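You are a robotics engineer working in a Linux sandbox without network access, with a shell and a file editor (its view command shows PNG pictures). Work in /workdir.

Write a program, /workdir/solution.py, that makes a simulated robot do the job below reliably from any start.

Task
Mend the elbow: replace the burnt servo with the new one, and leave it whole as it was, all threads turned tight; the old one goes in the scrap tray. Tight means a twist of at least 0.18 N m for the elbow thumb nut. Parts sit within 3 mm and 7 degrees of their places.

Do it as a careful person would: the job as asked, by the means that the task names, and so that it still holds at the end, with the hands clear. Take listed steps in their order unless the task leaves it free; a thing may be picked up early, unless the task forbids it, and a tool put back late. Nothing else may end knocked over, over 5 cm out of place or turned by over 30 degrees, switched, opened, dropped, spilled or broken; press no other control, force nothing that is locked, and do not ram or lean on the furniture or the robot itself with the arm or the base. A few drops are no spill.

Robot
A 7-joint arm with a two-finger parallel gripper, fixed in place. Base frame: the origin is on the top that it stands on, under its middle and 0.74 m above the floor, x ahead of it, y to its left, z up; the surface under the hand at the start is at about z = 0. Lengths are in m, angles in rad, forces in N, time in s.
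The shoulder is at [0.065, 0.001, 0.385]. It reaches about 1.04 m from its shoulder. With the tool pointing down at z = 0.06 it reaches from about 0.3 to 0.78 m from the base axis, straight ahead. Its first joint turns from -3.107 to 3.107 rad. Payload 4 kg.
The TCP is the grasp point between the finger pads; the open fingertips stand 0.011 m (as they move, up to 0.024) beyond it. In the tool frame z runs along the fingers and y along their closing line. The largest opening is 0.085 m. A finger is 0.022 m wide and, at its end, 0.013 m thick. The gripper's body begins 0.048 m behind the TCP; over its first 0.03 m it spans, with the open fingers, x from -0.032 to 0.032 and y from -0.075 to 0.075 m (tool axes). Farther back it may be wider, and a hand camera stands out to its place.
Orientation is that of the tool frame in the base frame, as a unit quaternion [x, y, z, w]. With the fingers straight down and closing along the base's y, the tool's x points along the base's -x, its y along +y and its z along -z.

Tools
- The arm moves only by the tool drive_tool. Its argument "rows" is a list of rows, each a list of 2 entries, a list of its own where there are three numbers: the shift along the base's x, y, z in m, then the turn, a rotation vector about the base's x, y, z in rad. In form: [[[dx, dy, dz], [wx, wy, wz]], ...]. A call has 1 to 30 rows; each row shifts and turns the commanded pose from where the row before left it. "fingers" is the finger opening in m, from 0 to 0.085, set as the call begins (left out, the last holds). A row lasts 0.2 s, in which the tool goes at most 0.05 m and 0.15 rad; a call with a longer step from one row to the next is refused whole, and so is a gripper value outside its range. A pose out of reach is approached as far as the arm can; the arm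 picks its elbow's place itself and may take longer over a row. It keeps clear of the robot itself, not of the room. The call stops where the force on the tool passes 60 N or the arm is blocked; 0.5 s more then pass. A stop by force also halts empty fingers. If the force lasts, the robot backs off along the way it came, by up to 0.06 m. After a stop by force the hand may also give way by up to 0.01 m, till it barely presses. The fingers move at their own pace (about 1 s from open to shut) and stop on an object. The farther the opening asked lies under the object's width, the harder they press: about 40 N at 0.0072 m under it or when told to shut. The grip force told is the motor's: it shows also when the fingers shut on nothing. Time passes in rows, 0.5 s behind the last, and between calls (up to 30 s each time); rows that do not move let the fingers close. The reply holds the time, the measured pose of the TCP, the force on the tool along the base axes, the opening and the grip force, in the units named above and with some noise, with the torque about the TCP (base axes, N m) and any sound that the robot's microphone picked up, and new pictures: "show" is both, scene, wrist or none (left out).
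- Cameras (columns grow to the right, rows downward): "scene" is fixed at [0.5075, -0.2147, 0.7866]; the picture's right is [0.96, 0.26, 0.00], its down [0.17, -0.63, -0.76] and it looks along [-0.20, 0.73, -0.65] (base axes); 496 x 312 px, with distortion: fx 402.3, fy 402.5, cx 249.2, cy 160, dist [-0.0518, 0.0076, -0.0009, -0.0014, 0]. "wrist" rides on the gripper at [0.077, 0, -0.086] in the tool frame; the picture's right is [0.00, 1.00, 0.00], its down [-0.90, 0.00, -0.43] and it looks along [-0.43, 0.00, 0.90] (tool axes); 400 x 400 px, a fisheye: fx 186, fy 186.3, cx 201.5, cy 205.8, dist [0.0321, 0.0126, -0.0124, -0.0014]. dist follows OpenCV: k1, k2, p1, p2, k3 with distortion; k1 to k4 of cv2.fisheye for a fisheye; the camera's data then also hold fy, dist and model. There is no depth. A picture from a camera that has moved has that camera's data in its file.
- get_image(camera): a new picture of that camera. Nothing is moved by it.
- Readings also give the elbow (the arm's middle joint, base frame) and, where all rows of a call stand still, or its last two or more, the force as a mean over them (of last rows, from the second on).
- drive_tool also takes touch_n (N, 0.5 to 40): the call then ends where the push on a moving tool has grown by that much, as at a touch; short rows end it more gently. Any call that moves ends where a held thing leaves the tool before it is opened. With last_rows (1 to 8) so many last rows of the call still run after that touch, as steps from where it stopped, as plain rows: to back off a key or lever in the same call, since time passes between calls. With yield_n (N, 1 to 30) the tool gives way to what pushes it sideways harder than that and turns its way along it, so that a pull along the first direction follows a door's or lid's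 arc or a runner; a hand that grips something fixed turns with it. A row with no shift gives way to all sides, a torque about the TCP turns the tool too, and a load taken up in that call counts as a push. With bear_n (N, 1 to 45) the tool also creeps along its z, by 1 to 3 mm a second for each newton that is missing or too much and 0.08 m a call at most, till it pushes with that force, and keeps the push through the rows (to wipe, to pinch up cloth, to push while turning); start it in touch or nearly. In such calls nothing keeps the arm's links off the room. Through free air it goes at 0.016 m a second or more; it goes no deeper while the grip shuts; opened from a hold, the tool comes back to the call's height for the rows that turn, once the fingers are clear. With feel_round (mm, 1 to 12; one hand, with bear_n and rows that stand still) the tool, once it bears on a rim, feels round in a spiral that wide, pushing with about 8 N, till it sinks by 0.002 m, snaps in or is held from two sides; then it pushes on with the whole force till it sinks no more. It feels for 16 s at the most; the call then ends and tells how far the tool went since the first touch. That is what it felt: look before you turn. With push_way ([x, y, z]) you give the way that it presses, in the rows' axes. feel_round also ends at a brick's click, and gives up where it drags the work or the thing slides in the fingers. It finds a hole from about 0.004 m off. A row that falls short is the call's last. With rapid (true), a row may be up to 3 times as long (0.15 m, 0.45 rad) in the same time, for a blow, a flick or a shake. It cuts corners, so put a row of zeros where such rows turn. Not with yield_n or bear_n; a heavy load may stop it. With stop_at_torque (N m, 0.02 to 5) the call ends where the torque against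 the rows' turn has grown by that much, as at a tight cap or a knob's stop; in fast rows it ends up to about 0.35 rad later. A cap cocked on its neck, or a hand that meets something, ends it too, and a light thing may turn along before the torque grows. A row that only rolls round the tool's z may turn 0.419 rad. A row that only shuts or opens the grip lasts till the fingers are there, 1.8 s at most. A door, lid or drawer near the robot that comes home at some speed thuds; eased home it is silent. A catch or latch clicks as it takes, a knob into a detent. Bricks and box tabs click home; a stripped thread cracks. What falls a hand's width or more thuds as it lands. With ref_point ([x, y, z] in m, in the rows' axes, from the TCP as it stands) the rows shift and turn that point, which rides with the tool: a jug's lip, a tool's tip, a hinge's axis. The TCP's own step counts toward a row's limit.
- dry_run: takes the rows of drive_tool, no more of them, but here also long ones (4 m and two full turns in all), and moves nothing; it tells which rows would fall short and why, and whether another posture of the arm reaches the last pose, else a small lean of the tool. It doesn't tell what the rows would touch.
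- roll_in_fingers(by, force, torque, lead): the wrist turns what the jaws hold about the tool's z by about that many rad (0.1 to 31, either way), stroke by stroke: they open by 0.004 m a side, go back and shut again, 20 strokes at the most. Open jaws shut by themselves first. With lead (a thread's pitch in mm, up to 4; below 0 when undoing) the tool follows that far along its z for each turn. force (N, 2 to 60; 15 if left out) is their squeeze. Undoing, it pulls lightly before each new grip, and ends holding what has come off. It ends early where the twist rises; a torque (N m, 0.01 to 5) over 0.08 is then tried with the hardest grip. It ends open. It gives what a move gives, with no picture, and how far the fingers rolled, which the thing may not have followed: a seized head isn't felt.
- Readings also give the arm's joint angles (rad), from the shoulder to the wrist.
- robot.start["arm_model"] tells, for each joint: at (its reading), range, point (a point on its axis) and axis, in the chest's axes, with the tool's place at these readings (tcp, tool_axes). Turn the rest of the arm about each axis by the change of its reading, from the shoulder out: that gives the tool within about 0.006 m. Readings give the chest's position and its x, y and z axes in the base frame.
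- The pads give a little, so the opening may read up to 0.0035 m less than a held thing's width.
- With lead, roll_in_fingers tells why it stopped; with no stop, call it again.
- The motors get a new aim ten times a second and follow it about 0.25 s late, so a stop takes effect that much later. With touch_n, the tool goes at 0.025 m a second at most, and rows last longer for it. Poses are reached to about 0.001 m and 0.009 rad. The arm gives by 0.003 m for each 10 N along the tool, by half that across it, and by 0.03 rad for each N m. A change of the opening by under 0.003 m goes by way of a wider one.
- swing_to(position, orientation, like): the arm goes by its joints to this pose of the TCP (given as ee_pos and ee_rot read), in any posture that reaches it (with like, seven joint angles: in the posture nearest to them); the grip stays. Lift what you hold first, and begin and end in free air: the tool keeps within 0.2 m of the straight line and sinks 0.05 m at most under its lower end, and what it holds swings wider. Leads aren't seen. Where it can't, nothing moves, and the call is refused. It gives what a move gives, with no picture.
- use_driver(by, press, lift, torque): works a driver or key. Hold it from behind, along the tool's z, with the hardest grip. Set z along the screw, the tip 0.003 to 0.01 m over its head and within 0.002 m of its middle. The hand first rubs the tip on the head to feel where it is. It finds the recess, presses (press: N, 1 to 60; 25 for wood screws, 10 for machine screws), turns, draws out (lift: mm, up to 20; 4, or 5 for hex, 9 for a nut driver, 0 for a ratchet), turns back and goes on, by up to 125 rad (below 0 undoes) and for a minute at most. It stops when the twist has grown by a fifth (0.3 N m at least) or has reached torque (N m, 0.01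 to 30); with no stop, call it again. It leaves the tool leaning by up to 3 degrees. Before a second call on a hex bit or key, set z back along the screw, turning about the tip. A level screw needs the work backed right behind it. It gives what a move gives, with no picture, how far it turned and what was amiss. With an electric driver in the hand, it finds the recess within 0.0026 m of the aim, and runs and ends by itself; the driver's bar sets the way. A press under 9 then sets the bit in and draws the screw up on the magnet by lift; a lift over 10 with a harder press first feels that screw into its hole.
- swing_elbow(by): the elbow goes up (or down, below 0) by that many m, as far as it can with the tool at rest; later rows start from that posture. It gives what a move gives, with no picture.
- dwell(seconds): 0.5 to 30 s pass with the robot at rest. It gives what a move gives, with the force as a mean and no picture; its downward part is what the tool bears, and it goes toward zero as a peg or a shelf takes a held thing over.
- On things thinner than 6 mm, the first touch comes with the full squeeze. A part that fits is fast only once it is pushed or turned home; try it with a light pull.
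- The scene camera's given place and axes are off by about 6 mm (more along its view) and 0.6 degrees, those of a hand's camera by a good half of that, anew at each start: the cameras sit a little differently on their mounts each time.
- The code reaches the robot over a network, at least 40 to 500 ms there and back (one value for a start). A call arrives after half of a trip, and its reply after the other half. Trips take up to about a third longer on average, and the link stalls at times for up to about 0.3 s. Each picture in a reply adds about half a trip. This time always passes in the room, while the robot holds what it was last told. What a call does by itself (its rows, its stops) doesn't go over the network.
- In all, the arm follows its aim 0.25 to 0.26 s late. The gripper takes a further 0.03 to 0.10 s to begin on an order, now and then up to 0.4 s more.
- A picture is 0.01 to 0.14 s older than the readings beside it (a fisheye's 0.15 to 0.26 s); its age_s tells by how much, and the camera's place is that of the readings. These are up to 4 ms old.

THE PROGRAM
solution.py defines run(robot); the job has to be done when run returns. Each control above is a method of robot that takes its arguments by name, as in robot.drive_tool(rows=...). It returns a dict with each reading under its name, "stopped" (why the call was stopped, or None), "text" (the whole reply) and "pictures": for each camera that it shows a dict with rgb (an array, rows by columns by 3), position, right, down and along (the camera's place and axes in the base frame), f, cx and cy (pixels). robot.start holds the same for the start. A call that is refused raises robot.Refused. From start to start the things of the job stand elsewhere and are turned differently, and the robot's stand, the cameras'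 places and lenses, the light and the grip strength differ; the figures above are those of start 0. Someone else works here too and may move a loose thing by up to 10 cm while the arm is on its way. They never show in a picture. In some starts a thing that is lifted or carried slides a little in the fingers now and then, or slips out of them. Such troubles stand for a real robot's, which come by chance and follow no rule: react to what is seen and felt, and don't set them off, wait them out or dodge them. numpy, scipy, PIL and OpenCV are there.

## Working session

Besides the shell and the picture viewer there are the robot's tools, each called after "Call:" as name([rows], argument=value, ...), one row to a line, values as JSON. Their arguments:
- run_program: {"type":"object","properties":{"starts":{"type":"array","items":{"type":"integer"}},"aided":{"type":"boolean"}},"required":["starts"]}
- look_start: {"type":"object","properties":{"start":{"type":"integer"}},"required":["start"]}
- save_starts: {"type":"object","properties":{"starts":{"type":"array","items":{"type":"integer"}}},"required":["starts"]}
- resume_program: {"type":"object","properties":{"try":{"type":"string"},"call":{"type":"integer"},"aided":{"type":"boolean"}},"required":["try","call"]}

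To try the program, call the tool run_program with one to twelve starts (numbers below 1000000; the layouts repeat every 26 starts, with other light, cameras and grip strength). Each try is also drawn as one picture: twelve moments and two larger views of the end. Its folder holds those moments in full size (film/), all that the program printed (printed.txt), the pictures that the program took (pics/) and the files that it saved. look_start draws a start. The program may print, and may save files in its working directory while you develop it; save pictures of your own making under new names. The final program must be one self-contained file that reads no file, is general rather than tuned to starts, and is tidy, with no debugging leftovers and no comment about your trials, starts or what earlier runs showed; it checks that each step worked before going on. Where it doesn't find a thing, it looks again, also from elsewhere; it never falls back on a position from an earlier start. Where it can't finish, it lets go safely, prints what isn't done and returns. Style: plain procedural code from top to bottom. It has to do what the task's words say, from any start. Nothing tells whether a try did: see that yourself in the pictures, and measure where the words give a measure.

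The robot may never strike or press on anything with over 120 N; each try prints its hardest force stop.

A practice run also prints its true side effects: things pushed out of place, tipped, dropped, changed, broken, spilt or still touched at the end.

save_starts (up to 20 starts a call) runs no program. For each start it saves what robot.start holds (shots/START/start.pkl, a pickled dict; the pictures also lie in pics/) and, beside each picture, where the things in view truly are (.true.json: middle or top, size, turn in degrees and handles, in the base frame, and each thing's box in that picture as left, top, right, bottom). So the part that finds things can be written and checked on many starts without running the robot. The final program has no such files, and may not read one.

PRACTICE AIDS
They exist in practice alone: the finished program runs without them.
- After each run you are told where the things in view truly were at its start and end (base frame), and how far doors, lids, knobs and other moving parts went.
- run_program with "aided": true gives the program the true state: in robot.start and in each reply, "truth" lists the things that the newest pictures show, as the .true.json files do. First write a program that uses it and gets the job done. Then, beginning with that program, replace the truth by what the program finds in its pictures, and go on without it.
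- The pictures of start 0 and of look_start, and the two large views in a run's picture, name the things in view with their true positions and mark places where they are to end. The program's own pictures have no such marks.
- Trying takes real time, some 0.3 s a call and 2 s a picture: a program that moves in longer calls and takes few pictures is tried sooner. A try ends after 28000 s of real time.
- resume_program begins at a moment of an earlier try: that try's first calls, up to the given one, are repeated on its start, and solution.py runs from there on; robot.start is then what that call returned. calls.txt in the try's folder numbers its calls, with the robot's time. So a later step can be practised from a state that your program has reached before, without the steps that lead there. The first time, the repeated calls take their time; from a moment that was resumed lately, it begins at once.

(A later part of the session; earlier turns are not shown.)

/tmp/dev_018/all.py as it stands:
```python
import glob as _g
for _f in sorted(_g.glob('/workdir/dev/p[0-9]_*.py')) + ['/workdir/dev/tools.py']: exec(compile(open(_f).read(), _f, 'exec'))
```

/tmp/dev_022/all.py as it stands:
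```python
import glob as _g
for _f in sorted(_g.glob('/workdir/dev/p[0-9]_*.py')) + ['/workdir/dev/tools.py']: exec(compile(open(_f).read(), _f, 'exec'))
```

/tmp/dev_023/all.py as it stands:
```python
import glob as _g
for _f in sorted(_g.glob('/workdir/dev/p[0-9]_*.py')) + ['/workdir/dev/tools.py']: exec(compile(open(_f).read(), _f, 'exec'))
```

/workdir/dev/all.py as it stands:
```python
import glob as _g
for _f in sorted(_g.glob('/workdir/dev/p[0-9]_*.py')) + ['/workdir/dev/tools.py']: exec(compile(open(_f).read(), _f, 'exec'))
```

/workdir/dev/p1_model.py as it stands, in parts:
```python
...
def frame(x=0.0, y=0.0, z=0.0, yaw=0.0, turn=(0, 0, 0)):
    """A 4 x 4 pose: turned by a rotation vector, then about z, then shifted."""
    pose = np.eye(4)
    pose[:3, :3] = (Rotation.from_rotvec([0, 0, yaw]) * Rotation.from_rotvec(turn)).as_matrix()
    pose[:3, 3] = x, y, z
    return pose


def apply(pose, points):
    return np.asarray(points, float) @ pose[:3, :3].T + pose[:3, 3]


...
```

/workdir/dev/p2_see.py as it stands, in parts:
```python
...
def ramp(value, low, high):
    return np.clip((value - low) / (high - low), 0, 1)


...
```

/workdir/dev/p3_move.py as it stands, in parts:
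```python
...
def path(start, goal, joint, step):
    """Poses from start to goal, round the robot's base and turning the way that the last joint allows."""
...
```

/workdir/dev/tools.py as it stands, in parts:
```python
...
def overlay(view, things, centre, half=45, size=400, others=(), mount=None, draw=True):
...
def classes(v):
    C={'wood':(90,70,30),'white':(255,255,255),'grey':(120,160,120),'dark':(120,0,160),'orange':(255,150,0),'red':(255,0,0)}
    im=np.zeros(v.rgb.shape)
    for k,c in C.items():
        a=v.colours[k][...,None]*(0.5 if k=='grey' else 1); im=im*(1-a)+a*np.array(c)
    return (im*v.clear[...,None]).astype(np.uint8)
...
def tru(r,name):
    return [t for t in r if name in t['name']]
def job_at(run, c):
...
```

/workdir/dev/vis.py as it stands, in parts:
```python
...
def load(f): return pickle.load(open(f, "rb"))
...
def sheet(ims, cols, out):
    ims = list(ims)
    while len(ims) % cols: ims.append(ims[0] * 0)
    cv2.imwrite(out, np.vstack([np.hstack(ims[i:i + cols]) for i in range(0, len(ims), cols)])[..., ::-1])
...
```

```bash
cd /workdir && mkdir -p pics && cat > dev/photos.py <<'EOF'
import re, ast
def photo_sets(prefix="024"):
    out = []
    for d in sorted(glob.glob(f"runs/{prefix}_*")):
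        L = open(d + "/log.txt").read().split("\n")
        for i, l in enumerate(L):
            m = re.match(r"\s*PHOTO (.*?) (\d+) (\{.*)", l)
            if m:
                end = next(int(x.split()[-1]) for x in L[i:] if "PHOTOEND" in x)
                cs = [c for c in range(int(m[2]), end + 1) if os.path.exists(f"{d}/c{c:03d}.pkl")]
                out.append((d.split("/")[-1], m[1], cs, ast.literal_eval(m[3])))
    return out
EOF
cat > /tmp/a.py <<'EOF'
exec(open('dev/all.py').read()); exec(open('dev/photos.py').read())
S = photo_sets(); 
for k, s in enumerate(S): print(k, s[:3], s[3]['tilt'])
print(S[0][3])
def show(ks):
    ims = []
    for k in ks:
        run, name, cs, t = S[k]
        for c in (cs + cs)[:4]:
            job, r, v = job_at(run, c)
            half = 90 if name in ('bridge', 'forearm') else 45
            ims.append(overlay(v, [], t['centre'], half * (0.6 if c == cs[0] else 1), 300))
    sheet(ims, 4)
show([int(a) for a in sys.argv[1:]])
EOF
python3 /tmp/a.py 0 1 2 4 7
```

```text
0 ('024_start150', 'front nut', [101, 105, 107, 109]) 90
1 ('024_start150', 'back nut', [165, 169, 174, 179]) 90
2 ('024_start150', 'bridge', [228, 232, 234, 237]) 97
3 ('024_start150', 'forearm', [277, 281, 283, 285]) 0
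4 ('024_start150', 'horn', [336, 340, 342, 346]) 82
5 ('024_start151', 'front nut', [80, 84, 87]) 90
6 ('024_start151', 'back nut', [138, 143, 145]) 90
7 ('024_start151', 'bridge', [191, 194, 196, 198]) 180
8 ('024_start151', 'forearm', [238, 242, 244, 246]) 0
9 ('024_start151', 'horn', [291, 295, 297, 302]) 0
10 ('024_start151', 'burnt servo', [361, 366, 368, 371]) 90
11 ('024_start153', 'new servo', [53, 57, 59, 62]) 90
12 ('024_start153', 'front nut', [106, 110, 112, 114]) 90
13 ('024_start153', 'forearm', [259, 265, 267]) 171
14 ('024_start153', 'horn', [319, 323, 325, 328]) 147
15 ('024_start153', 'burnt servo', [380, 384, 386, 389]) 90
16 ('024_start155', 'new servo', [50, 54, 59, 65]) 90
17 ('024_start155', 'front nut', [110, 114, 116, 118]) 90
18 ('024_start155', 'bridge', [228, 232, 235]) 180
19 ('024_start155', 'forearm', [291, 295, 297]) 175
20 ('024_start155', 'burnt servo', [394, 399, 401, 404]) 90
{'name': 'elbow thumb nut', 'centre': [0.798, -0.231, 0.014], 'size': [0.028, 0.028, 0.015], 'yaw': 99.0, 'tilt': 90, 'foot_top_z': [-0.006, 0.033]}
```

View /workdir/pics/t.png

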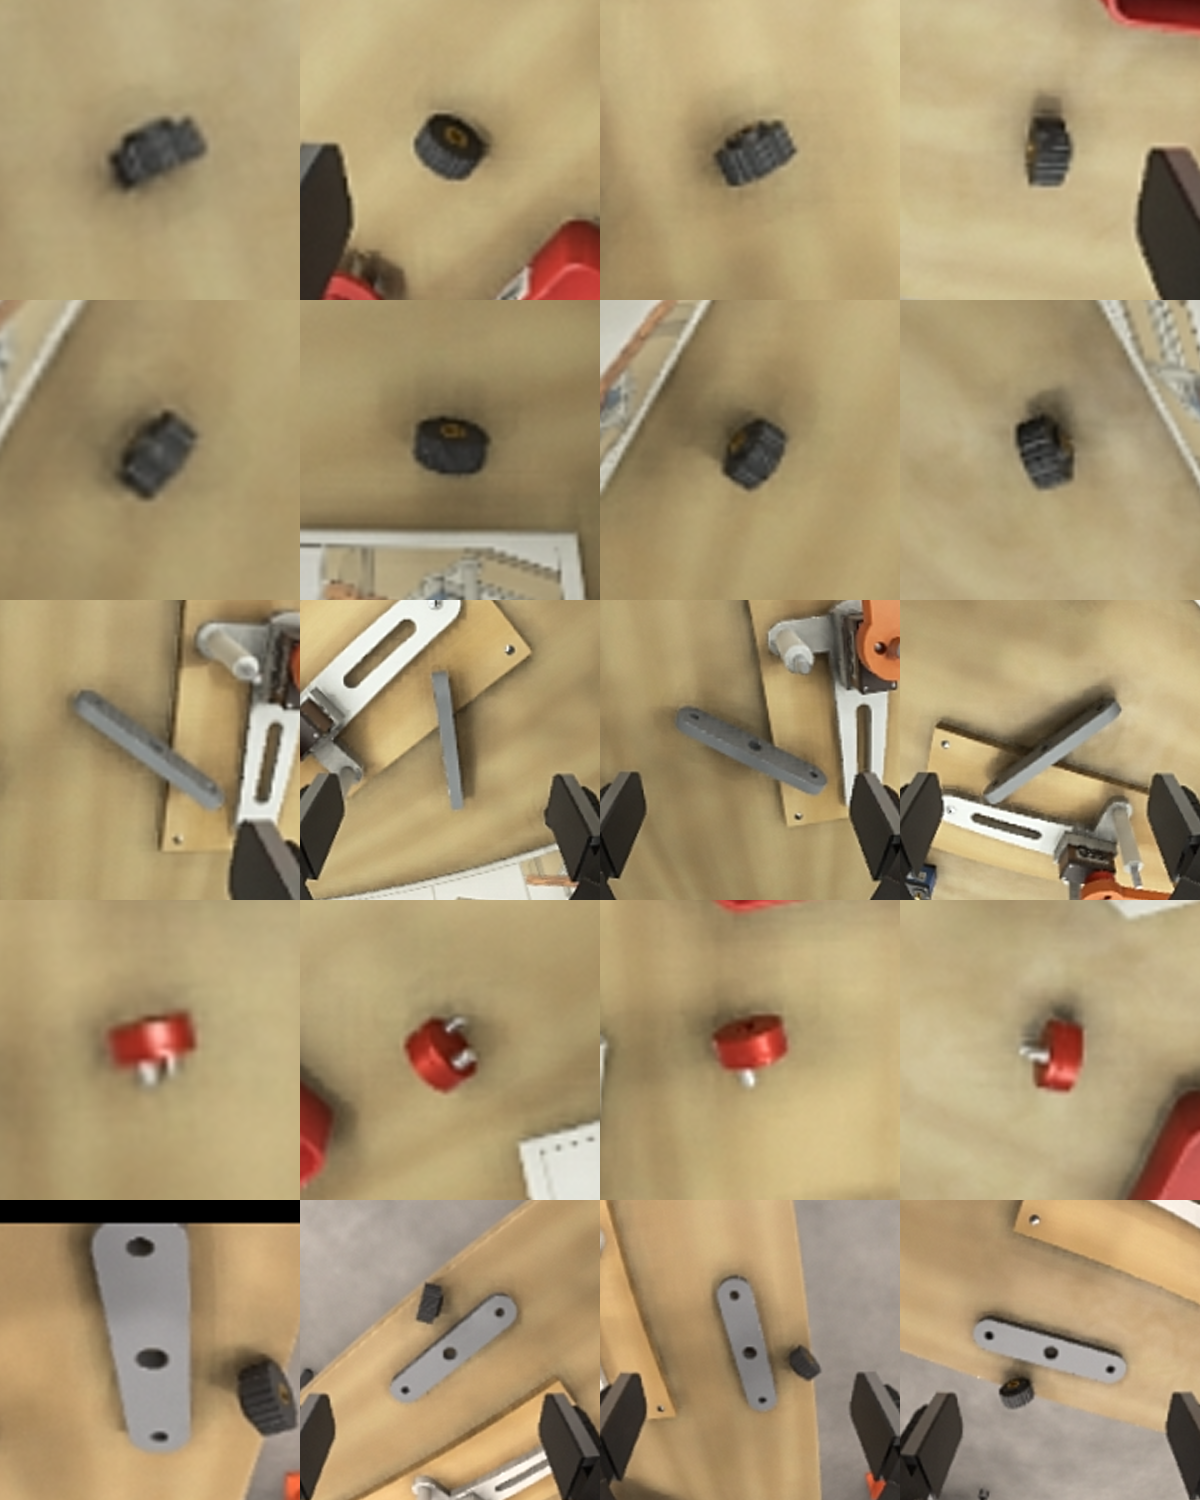

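```bash
cd /workdir && python3 /tmp/a.py 10 11 13 14 16 >/dev/null
```

```text
(no output)
```

View /workdir/pics/t.png

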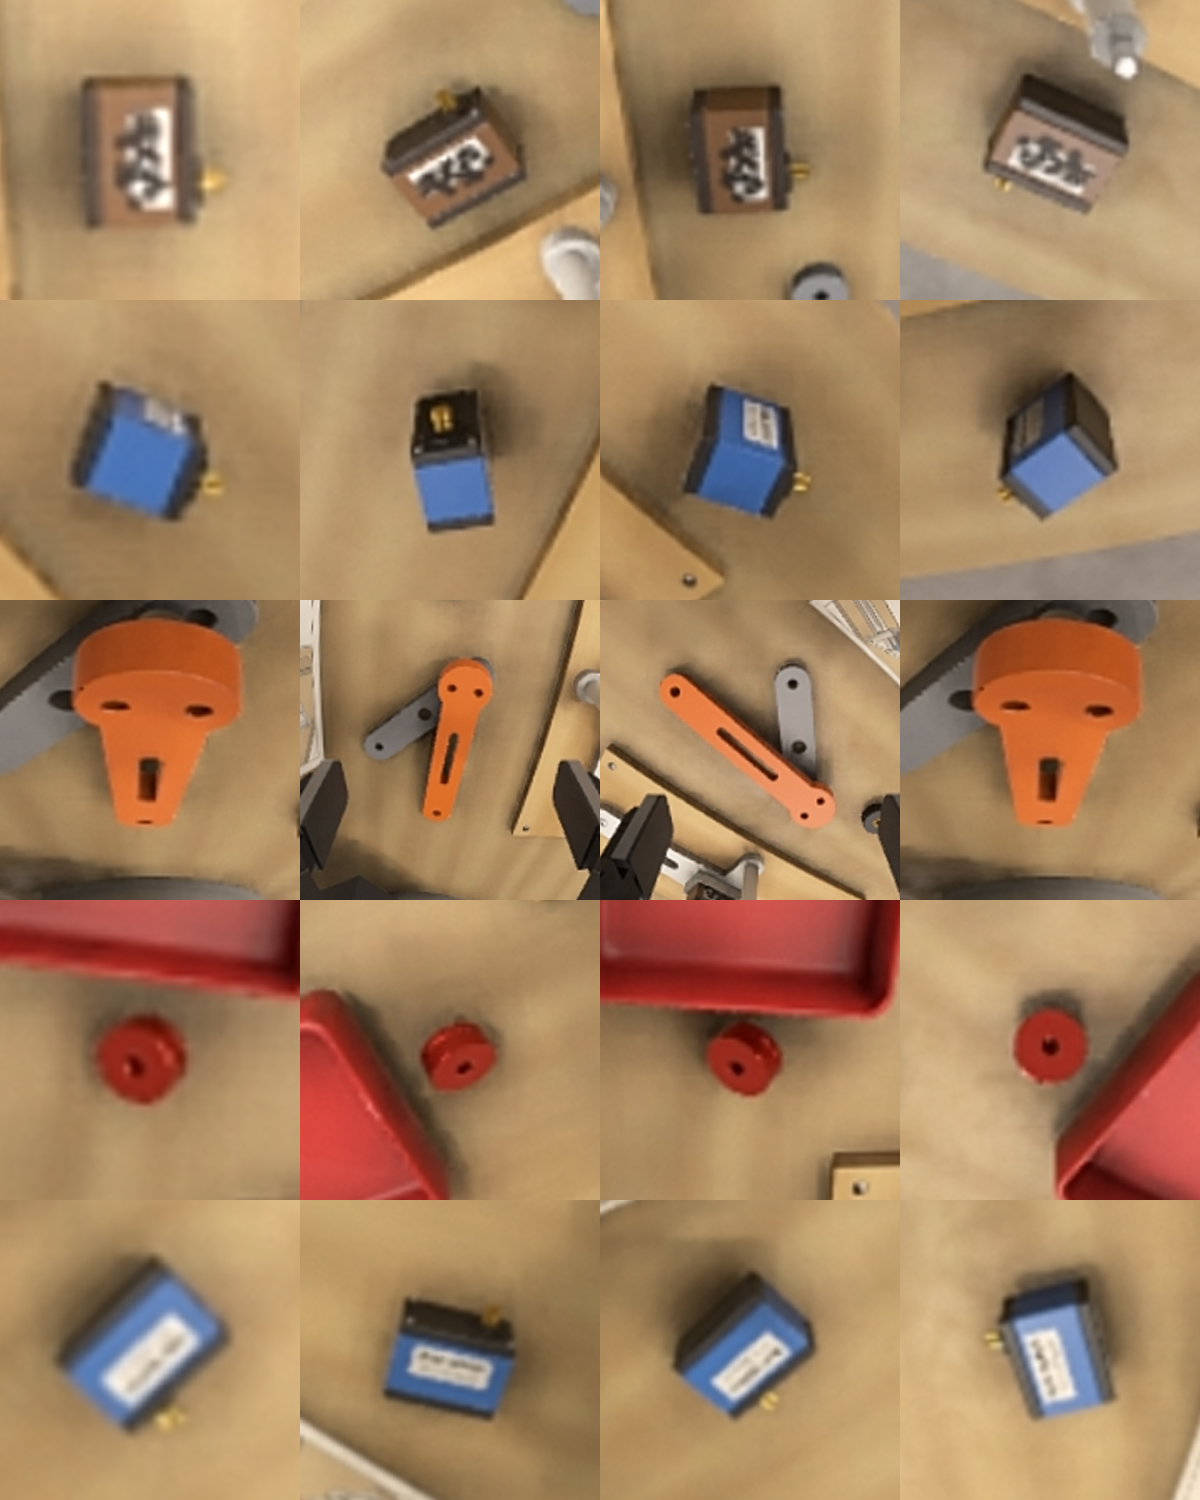

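```bash
cd /workdir && grep -n -A14 "> note_loss burnt" runs/024_start150/log.txt | cut -c1-200 | head -30; cat > /tmp/a.py <<'EOF'
exec(open('dev/all.py').read()); exec(open('dev/photos.py').read())
S = photo_sets()
cases = [(S[k][0], S[k][2][2], S[k][3]['centre']) for k in (10, 15, 20, 11, 0, 2)]
for run, c, key in (("023_start133", 212, "forearm"), ("023_start140", 175, "new servo"), ("023_start144", 168, "new servo"), ("024_start150", int(sorted(glob.glob("runs/024_start150/c*.pkl"))[-13][-7:-4]), "burnt")):
    r = load(f"runs/{run}/c{c:03d}.pkl"); t = tru(r['truth'], key)[0]; print(run, c, t); cases.append((run, c, t['centre']))
ims = []
for run, c, centre in cases:
    job, r, v = job_at(run, c)
    ims.append(overlay(v, [], centre, 55, 300)); v.lens = {**v.lens, 'rgb': classes(v)}
    ims.append(overlay(v, [], centre, 55, 300))
sheet(ims, 4)
EOF
python3 /tmp/a.py
```

```text
471:    > note_loss burnt servo
472-      #361 t1077 drive 1 {'fingers': 0.07} (-0.5 41.0 160.2 y89.9 t0.5) F [0.0, -0.3, -0.9] w70.8 q7 -0.85 el 0.71  mean force: [-0.09, 0.15, 0.08] | hardest press of base, trunk or arm so far: 60
473-      > find burnt servo
474-        #362 t1078 drive 2  (0.3 41.9 217.5 y89.9 t0.5) F [0.9, -0.4, -0.8] w70.8 q7 -0.93 el 0.74  hardest press of base, trunk or arm so far: 60 N
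475-        #363 t1081 drive 11  (2.3 38.8 221.0 y165.9 t0.3) F [0.0, 0.5, -0.6] w70.8 q7 0.17 el 0.75  hardest press of base, trunk or arm so far: 60 N
476-        #364 t1082 drive 1 {'show': 'wrist'} (2.2 38.7 220.9 y165.8 t0.3) F [-0.8, -0.1, -0.5] w70.8 q7 0.16 el 0.75  
477-        < search burnt servo False (2.6 39.8 120.4 y-0.2 t1.2) TRUE (-8.7 -11.0 26.0 y-2.7 t0.0) tilt 90 shares [0.0, 0.27, 0.2, 0.36]
478-        #365 t1086 drive 3  (-0.1 40.4 347.5 y165.7 t0.2) F [-0.9, 0.0, -0.3] w70.8 q7 0.09 el 0.78  hardest press of base, trunk or arm so far: 60 N
479-        #366 t1087 drive 1  (1.9 40.2 349.9 y165.7 t0.2) F [0.0, -0.4, -0.2] w70.8 q7 0.09 el 0.78  hardest press of base, trunk or arm so far: 60 N
480-        #367 t1088 drive 1 {'show': 'wrist'} (1.9 40.2 349.8 y165.7 t0.2) F [0.1, -0.7, 0.4] w70.8 q7 0.09 el 0.78  
481-        < search burnt servo False (2.6 39.8 120.4 y-0.2 t1.2) TRUE (-8.7 -11.0 26.0 y-2.7 t0.0) tilt 90 shares [0.47]
482-        #368 t1092 drive 13  (2.7 38.0 351.1 y-104.3 t0.3) F [0.0, -0.1, -0.7] w70.8 q7 1.56 el 0.78  hardest press of base, trunk or arm so far: 60 N
483-        #369 t1093 drive 1 {'show': 'wrist'} (2.7 38.2 350.8 y-104.4 t0.3) F [0.0, 0.1, -0.1] w70.8 q7 1.55 el 0.78  
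484-        < search burnt servo False (2.6 39.8 120.4 y-0.2 t1.2) TRUE (-8.7 -11.0 26.0 y-2.7 t0.0) tilt 90 shares []
485-        #370 t1100 drive 25  (3.1 38.4 351.7 y75.7 t0.1) F [0.6, 0.4, -0.9] w70.8 q7 -1.35 el 0.78  hardest press of base, trunk or arm so far: 60 N
023_start133 212 {'name': 'forearm link', 'centre': [0.437, 0.308, 0.01], 'size': [0.166, 0.036, 0.024], 'yaw': 26.0, 'tilt': 140, 'foot_top_z': [-0.013, 0.033]}
023_start140 175 {'name': 'new servo', 'centre': [0.179, -0.389, 0.023], 'size': [0.045, 0.024, 0.044], 'yaw': 90.0, 'tilt': 90, 'foot_top_z': [0.0, 0.045]}
023_start144 168 {'name': 'new servo', 'centre': [0.803, -0.016, 0.048], 'size': [0.045, 0.024, 0.044], 'yaw': 14.0, 'tilt': 90, 'foot_top_z': [0.036, 0.061]}
024_start150 364 {'name': 'burnt servo', 'centre': [0.461, -0.158, 0.048], 'size': [0.045, 0.024, 0.044], 'yaw': -3.0, 'tilt': 90, 'foot_top_z': [0.036, 0.061]}
```

View /workdir/pics/t.png

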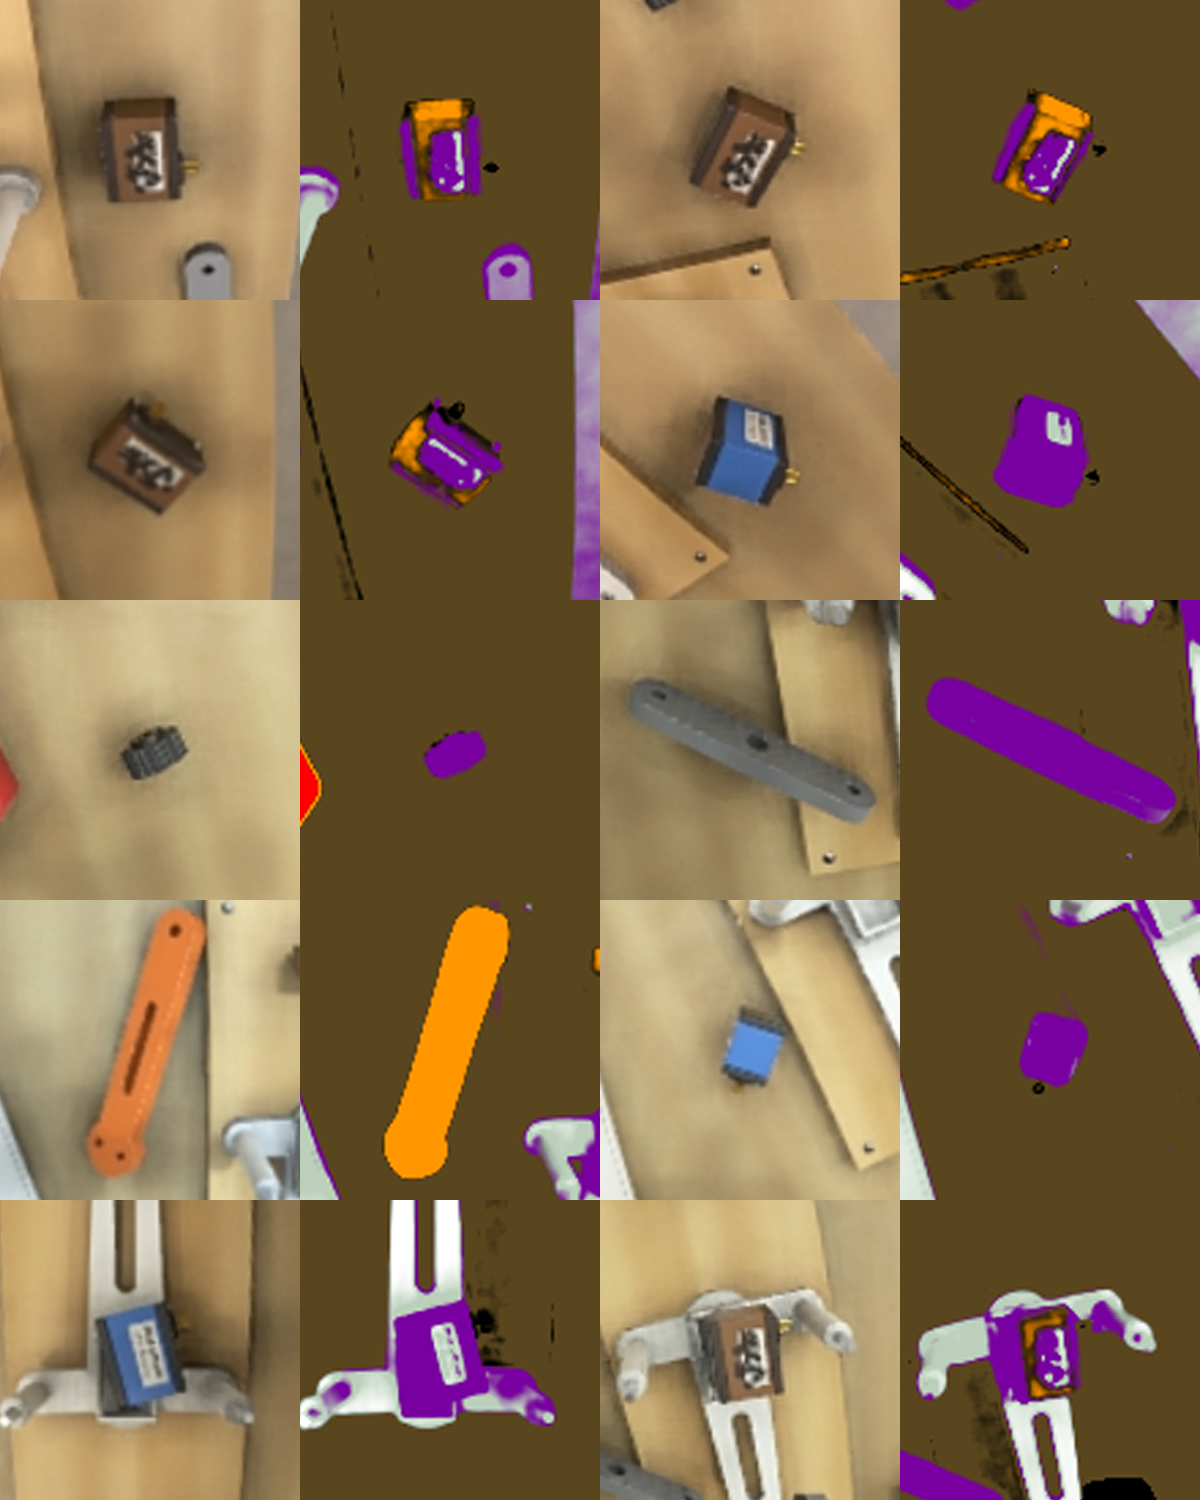

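```bash
cd /workdir && grep -c "hardest press" runs/024_start15*/log.txt; grep -n -m1 -B16 -A14 "hardest press" runs/024_start150/log.txt | cut -c1-250
```

```text
runs/024_start150/log.txt:237
runs/024_start151/log.txt:0
runs/024_start153/log.txt:0
runs/024_start155/log.txt:150
30-  #23 t72 drive 11  (-238.8 -81.6 160.7 y99.8 t45.7) F [-0.3, 0.5, -0.8] w42.0 q7 0.05 el 0.64  
31-  #24 t73 drive 1  (-236.0 -80.7 128.8 y100.0 t46.0) F [1.2, 0.4, 0.7] w42.0 q7 0.06 el 0.62  
32-  #25 t75 drive 3 {'touch_n': 4} (-236.2 -82.1 88.8 y99.9 t46.0) F [0.1, -0.6, 0.9] w42.0 q7 0.08 el 0.59  
33-  #26 t76 drive 1 {'show': 'wrist'} (-236.1 -82.3 89.2 y100.0 t45.9) F [0.6, -0.2, -0.3] w42.0 q7 0.08 el 0.59  
34-  < confirm new servo True (-238.8 -71.8 -0.0 y99.4 t0.0) TRUE (-238.4 -71.0 -0.0 y99.3 t0.0) tilt 0 shares [0.73]
35-  #27 t80 drive 16 {'touch_n': 4} (-236.2 -83.8 27.3 y99.4 t46.0) F [0.5, 0.1, -0.7] w42.0 q7 0.10 el 0.53  
36-  #28 t81 drive 1 {'show': 'wrist'} (-236.2 -83.8 27.6 y99.4 t46.0) F [0.3, -1.0, 0.3] w42.0 q7 0.10 el 0.54  
37-  < confirm new servo True (-239.2 -73.5 -0.0 y102.0 t0.0) TRUE (-238.4 -71.0 -0.0 y99.3 t0.0) tilt 0 shares [0.74]
38-  < confirm new servo True (-238.9 -71.9 -0.0 y99.6 t0.0) TRUE (-238.4 -71.0 -0.0 y99.3 t0.0) tilt 0 shares [0.72]
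39-  #29 t83 drive 1 {'fingers': 0} (-236.2 -83.8 27.5 y99.4 t46.0) F [-0.1, -0.3, 0.1] w24.5 q7 0.10 el 0.54  mean force: [0.03, -0.02, 0.05]
40-  > stand_up new servo
41-    #30 dry would fall short: row 5, 6, 7, 8 (row 5: joint 4 at its end (1 is at the shoulder); short by 0.012 m and 0.157 rad; no clear posture reaches the last pose from here; it does with the tool turned by [0
42-    #31 dry would fall short: row 5, 6, 7, 8 (row 5: joint 4 at its end (1 is at the shoulder); short by 0.014 m and 0.175 rad; no clear posture reaches the last pose from here; it does with the tool turned by [0
43-    < free_spot new servo (-225.0 -120.0 36.7 y54.3 t65.3)
44-    #33 t88 drive 7 {'touch_n': 15} (-236.8 -83.5 46.1 y99.4 t46.0) F [0.5, -0.4, -0.8] w24.5 q7 0.09 el 0.55  
45-    #34 t89 drive 1  (-238.1 -83.5 62.4 y99.4 t45.8) F [0.1, -0.2, -0.3] w24.5 q7 0.09 el 0.57  
46:    #35 t94 drive 21  (-197.7 -86.5 62.1 y54.5 t62.5) F [-2.5, -6.7, -1.9] w24.5 q7 -1.69 el 0.34 STOP stopped in row 21: the arm was blocked (forearm on something outside); the forearm leant on something, up to 62 N | hardest press of base, trunk
47-    < RuntimeError the new servo can't be stood up
48-  < RuntimeError the new servo can't be stood up
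49-FAILED the new servo can't be stood up
50-> stand_back new servo
51-  > put_down new servo
52-    #36 dry would fall short: row 4, 5 (row 4: joint 4 at its end (1 is at the shoulder); short by 0.007 m and 0.297 rad; another posture of the arm reaches the last pose)
53-    < free_spot new servo (-165.0 -130.0 0.0 y9.7 t0.0)
54-    #38 t101 drive 20  (-178.6 -133.2 62.8 y9.7 t45.9) F [0.2, 0.0, -0.5] w24.5 q7 -1.51 el 0.49  hardest press of base, trunk or arm so far: 60 N
55-    #39 t102 drive 1 {'touch_n': 4} (-177.7 -131.9 51.2 y9.7 t45.8) F [0.4, -0.7, -1.2] w24.5 q7 -1.50 el 0.48  hardest press of base, trunk or arm so far: 60 N
56-    #40 t103 drive 1 {'show': 'wrist'} (-177.8 -131.8 51.6 y9.7 t45.8) F [1.1, 0.2, -0.8] w24.5 q7 -1.50 el 0.48  
57-    < watch False grip [19.8 -0.4 37.7] [-40.8  -0.2] (-164.7 -130.1 11.2 y9.7 t0.4) TRUE (-164.2 -129.7 10.9 y9.3 t0.0) tilt 0 shares [0.47] 0.65
58-    #41 t106 drive 12 {'touch_n': 2.5} (-177.5 -132.0 40.1 y9.7 t45.8) F [0.6, 0.5, 0.7] w24.5 q7 -1.48 el 0.47 STOP stopped in row 8: the force on the tool changed by as much as was aske hardest press of base, trunk or arm so far: 60 N
59-    #42 t107 drive 1 {'fingers': np.float64(0.0414)} (-177.5 -131.9 40.0 y9.7 t45.8) F [-0.5, -0.2, -0.5] w41.2 q7 -1.48 el 0.47  mean force: [0.18, -0.23, 0.16] | hardest press of base, trunk or arm so far: 60 N
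60-    #43 t109 drive 5  (-211.2 -138.2 75.1 y9.6 t45.8) F [0.3, -0.4, -0.4] w41.2 q7 -1.47 el 0.51  hardest press of base, trunk or arm so far: 60 N
```

```bash
cd /workdir && for s in 153 155; do grep -B9 -m1 "can't be stood up" runs/024_start$s/log.txt | cut -c1-250; done;  grep -B8 -m1 "out of the hand" runs/024_start151/log.txt | cut -c1-250; grep -B5 -m1 "no room" runs/024_start15[35]/log.txt | cut -c1-300
```

```text
  #146 t724 drive 1 {'fingers': 0} (-19.8 136.8 27.1 y-149.8 t45.7) F [-0.5, 0.0, -0.5] w27.7 q7 0.06 el 0.51  mean force: [0.02, 0.05, 0.08]
  > stand_up back nut
    #147 dry would fall short: row 4, 5, 6, 7 (row 4: joint 4 at its end (1 is at the shoulder); short by 0.008 m and 0.244 rad; another posture of the arm reaches the last pose)
    #148 dry would fall short: row 4, 5, 6, 7 (row 4: joint 4 at its end (1 is at the shoulder); short by 0.009 m and 0.279 rad; another posture of the arm reaches the last pose)
    #149 dry would fall short: row 4, 5, 6, 7 (row 4: joint 4 at its end (1 is at the shoulder); short by 0.006 m and 0.14 rad; another posture of the arm reaches the last pose)
    < free_spot back nut (75.0 200.0 21.2 y-59.5 t65.5)
    #151 t730 drive 5 {'touch_n': 15} (-19.5 136.8 40.9 y-149.9 t45.6) F [0.7, -0.2, -1.2] w27.7 q7 0.06 el 0.52  
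    #152 t731 drive 2  (-18.6 135.7 91.0 y-149.8 t45.6) F [0.9, 0.8, -1.4] w27.7 q7 0.07 el 0.56  
    #153 t738 drive 16  (47.6 183.7 92.2 y-149.7 t65.4) F [-0.4, 0.0, -0.3] w27.7 q7 -0.82 el 0.14  out of reach, approached as far as the arm can: row 16 (row 16: joint 2, 5 at its end (1 is at the shoulder); short by 0.003 m and 0.052 rad)
    < RuntimeError the back nut can't be stood up
    #152 dry would fall short: row 3, 4, 5 (row 3: joint 4 at its end (1 is at the shoulder); short by 0.016 m and 0.262 rad; another posture of the arm reaches the last pose)
    #153 dry would fall short: row 2, 3, 4, 5 (row 2: joint 4 at its end (1 is at the shoulder); short by 0.007 m and 0.052 rad; another posture of the arm reaches the last pose)
    #154 dry would fall short: row 2, 3, 4, 5, 6 (row 2: joint 4 at its end (1 is at the shoulder); short by 0.013 m and 0.105 rad; another posture of the arm reaches the last pose)
    #155 dry would fall short: row 2, 3, 4, 5, 6 (row 2: joint 4 at its end (1 is at the shoulder); short by 0.009 m and 0.087 rad; another posture of the arm reaches the last pose)
    #156 dry would fall short: row 2, 3, 4, 5, 6, 7, 8, 9 (row 2: joint 4 at its end (1 is at the shoulder); short by 0.015 m and 0.105 rad; another posture of the arm reaches the last pose)
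    < free_spot back nut (-375.0 210.0 77.4 y63.7 t53.7)
    #158 t728 drive 5 {'touch_n': 15} (-117.5 118.2 37.4 y-85.6 t57.4) F [0.4, -0.1, 0.1] w27.1 q7 2.64 el 0.42  
    #159 t730 drive 2  (-118.1 118.2 109.4 y-85.6 t57.2) F [-0.9, -0.7, 0.2] w27.1 q7 2.53 el 0.49  
    #160 t735 drive 17  (-349.3 208.9 112.4 y-85.7 t53.7) F [-0.4, 0.3, -0.5] w27.1 q7 2.78 el 0.50 STOP stopped in row 17: the arm was blocked (hand on something outside); th the wrist leant on something, up to 53 N | hardest press of base, trunk or
    < RuntimeError the back nut can't be stood up
  #19 dry would fall short: row 3, 4 (row 3: joint 4 at its end (1 is at the shoulder); short by 0.056 m and 0.175 rad; no clear posture reaches the last pose from here; it does with the tool turned by [-0.227,
  #20 dry would fall short: row 3, 4, 5 (row 3: joint 4 at its end (1 is at the shoulder); short by 0.016 m and 0.052 rad; no clear posture reaches the last pose from here; it does with the tool turned by [-0.1
  #21 dry would fall short: row 3, 4 (row 3: joint 4 at its end (1 is at the shoulder); short by 0.056 m and 0.175 rad; no clear posture reaches the last pose from here; it does with the tool turned by [-0.227,
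  #22 dry would fall short: row 3, 4 (row 3: joint 4 at its end (1 is at the shoulder); short by 0.041 m and 0.105 rad; no clear posture reaches the last pose from here; it does with the tool turned by [-0.14, 
  #23 dry would fall short: row 3, 4 (row 3: joint 4 at its end (1 is at the shoulder); short by 0.041 m and 0.105 rad; no clear posture reaches the last pose from here; it does with the tool turned by [-0.14, 
  #24 dry would fall short: row 3, 4 (row 3: joint 4 at its end (1 is at the shoulder); short by 0.041 m and 0.105 rad; no clear posture reaches the last pose from here; it does with the tool turned by [-0.14, 
  > drag new servo
    #25 t57 drive 1 {'fingers': 0} (-0.2 0.6 159.4 y-77.0 t0.2) F [-0.2, -0.8, 0.4] w0.0 q7 1.29 el 0.72  mean force: [-0.12, 0.15, -0.03]
    < RuntimeError the new servo is out of the hand's reach
runs/024_start153/log.txt-  < confirm bridge True (-15.1 150.5 0.0 y45.1 t0.0) TRUE (-14.5 150.6 0.0 y45.1 t0.0) tilt 0 shares [0.77]
runs/024_start153/log.txt-  < confirm bridge True (-15.3 150.5 0.0 y45.1 t0.0) TRUE (-14.5 150.6 0.0 y45.1 t0.0) tilt 0 shares [0.78]
runs/024_start153/log.txt-  #196 t826 drive 1 {'fingers': 0} (-38.5 174.2 27.5 y135.0 t45.9) F [-0.1, -0.5, 0.5] w25.9 q7 -0.38 el 0.53  mean force: [0.12, -0.01, -0.06]
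runs/024_start153/log.txt-  > stand_up bridge
runs/024_start153/log.txt-    #197 dry would fall short: row 6, 7, 8 (row 6: joint 4 at its end (1 is at the shoulder); short by 0.018 m and 0.349 rad; no clear posture reaches the last pose from here; it does with the tool turned by [0.07
runs/024_start153/log.txt:    < RuntimeError there is no room on the bench for the bridge
--
runs/024_start155/log.txt-  > stand_up horn
runs/024_start155/log.txt-    #334 dry would fall short: row 6, 7, 8, 9 (row 6: joint 7 at its end (1 is at the shoulder); short by 0.026 m and 0.14 rad; another posture of the arm reaches the last pose)
runs/024_start155/log.txt-    #335 dry would fall short: row 4, 5, 6, 7, 8, 9, 10 (row 4: joint 6, 7 at its end (1 is at the shoulder); short by 0.004 m and 0.14 rad; another posture of the arm reaches the last pose)
runs/024_start155/log.txt-    #336 dry would fall short: row 5, 6, 7, 8, 9, 10 (row 5: joint 2, 7 at its end (1 is at the shoulder); short by 0.014 m and 0.314 rad; another posture of the arm reaches the last pose)
runs/024_start155/log.txt-    #337 dry would fall short: row 6, 7, 8, 9 (row 6: joint 7 at its end (1 is at the shoulder); short by 0.005 m and 0.017 rad; another posture of the arm reaches the last pose)
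runs/024_start155/log.txt:    < RuntimeError there is no room on the bench for the horn
```

```bash
cd /workdir && cat > /tmp/a.py <<'EOF'
exec(open('dev/all.py').read()); exec(open('dev/photos.py').read())
S = photo_sets()
ims = []
def crop(run, c, key, half, off=(0,0,0)):
    job, r, v = job_at(run, c); t = tru(r['truth'], key)[0]
    ims.append(overlay(v, [], apply(frame(*t['centre'], np.radians(t['yaw'])), off), half, 400))
def near(run, key, tilt, n=2, skip=0):
    out = []
    for f in sorted(glob.glob(f"runs/{run}/c*.pkl")):
        r = load(f); ts = [t for t in tru(r.get('truth', []), key) if 'centre' in t]
        if ts and abs(ts[0]['tilt'] - tilt) < 10 and ts[0]['centre'][2] < 0.02 and r['_state']['held'] is None and 'wrist' in r['pictures']:
            out.append((np.linalg.norm(np.array(ts[0]['centre']) - r['pictures']['wrist']['position']), int(f[-7:-4])))
    return [c for _, c in sorted(out)[skip:skip+n]]
for run in ("024_start151",):
    for c in near(run, "bridge", 0, 3): crop(run, c, "bridge", 80)
    for c in near(run, "bridge", 180, 3): crop(run, c, "bridge", 80)
for c in S[3][2][1:]: crop(S[3][0], c, "forearm", 35, (-0.065, 0, 0))
sheet(ims, 3)
r = load("runs/024_start151/c002.pkl")
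st = pickle.load(open(glob.glob("shots/*/start.pkl")[0], "rb")); print([(np.round(j['range'],2), np.round(j['point'],3)) for j in st['arm_model']['joints']] if 'joints' in st['arm_model'] else st['arm_model'])
EOF
python3 /tmp/a.py
```

```text
Traceback (most recent call last):
  File "/tmp/a.py", line 19, in <module>
    r = load("runs/024_start151/c002.pkl")
  File "/workdir/dev/tools.py", line 3, in load
    def load(f): return pickle.load(open(f, "rb"))
                                    ~~~~^^^^^^^^^
FileNotFoundError: [Errno 2] No such file or directory: 'runs/024_start151/c002.pkl'
```

View /workdir/pics/t.png

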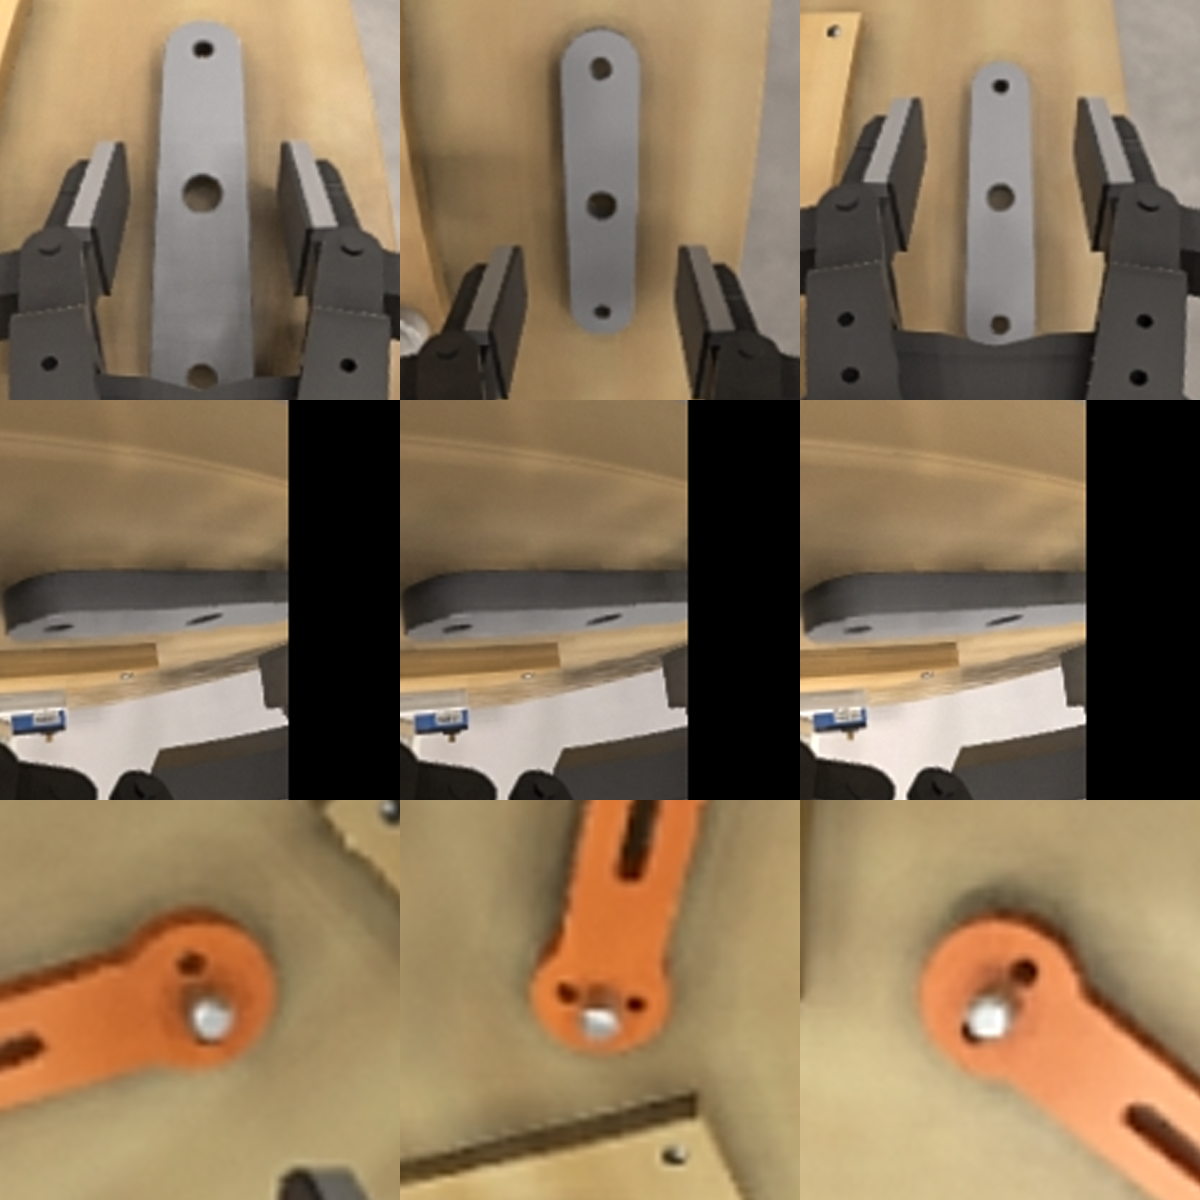

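```bash
cd /workdir && cat > /tmp/a.py <<'EOF'
exec(open('dev/all.py').read()); exec(open('dev/photos.py').read())
S = photo_sets()
st = pickle.load(open(glob.glob("shots/*/start.pkl")[0], "rb")); print(json.dumps(st['arm_model'])[:1500])
ims = []
def tones(v):
    red, green, blue = np.moveaxis(np.log(v.rgb + 8), -1, 0)
    tone = np.stack([red - green, blue - green, green], -1)
    tan = (v.clear > 0) & (green > 3.8) & (abs(red - green - 0.17) < 0.17) & (abs(blue - green + 0.45) < 0.27)
    return tone - np.median(tone[tan], 0)
for k, half in ((10, 30), (15, 30), (20, 30), (11, 30), (16, 30), (4, 20)):
    run, name, cs, t = S[k]
    job, r, v = job_at(run, cs[2]); T = tones(v)
    ims.append(overlay(v, [], t['centre'], half, 240))
    for ch, lo, hi in ((0, -0.3, 0.5), (1, -0.6, 0.6), (2, -1.5, 0.5)):
        v.lens = {**v.lens, 'rgb': cv2.applyColorMap((255 * ramp(T[..., ch], lo, hi)).astype(np.uint8), cv2.COLORMAP_TURBO)[..., ::-1].copy()}
        ims.append(overlay(v, [], t['centre'], half, 240))
bar = cv2.applyColorMap(np.tile(np.linspace(0, 255, 960).astype(np.uint8), (30, 1)), cv2.COLORMAP_TURBO)[..., ::-1]
sheet(ims, 4); im = cv2.imread("pics/t.png"); cv2.imwrite("pics/t.png", np.vstack([im, bar[..., ::-1]]))
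EOF
python3 /tmp/a.py
```

```text
{"at": [-0.07871, 0.48555, -0.75259, 1.40499, 0.33091, 1.37829, 2.46301], "range": [[-3.05433, 3.05433], [-2.19911, 2.19911], [-3.05433, 3.05433], [0.03491, 2.53073], [-3.05433, 3.05433], [-2.04204, 2.04204], [-3.05433, 3.05433]], "point": [[0.06, 0.0, -0.1283], [0.0596, -0.0054, 0.0], [0.1569, -0.0194, 0.1861], [0.2513, -0.0222, 0.3742], [0.4072, 0.1111, 0.3366], [0.4881, 0.1764, 0.3165], [0.4882, 0.1767, 0.149]], "axis": [[0.0, 0.0, 1.0], [0.0787, 0.9969, 0.0], [-0.4652, 0.0367, -0.8844], [-0.5452, 0.7753, 0.3189], [-0.7646, -0.6158, 0.19], [-0.6273, 0.7788, 0.0], [-0.001, -0.0009, 1.0]], "slides": [false, false, false, false, false, false, false], "tcp": [0.4883, 0.1768, 0.007], "tool_axes": [[-1.0, 0.0005, -0.001], [0.0005, 1.0, 0.0009], [0.001, 0.0009, -1.0]]}
```

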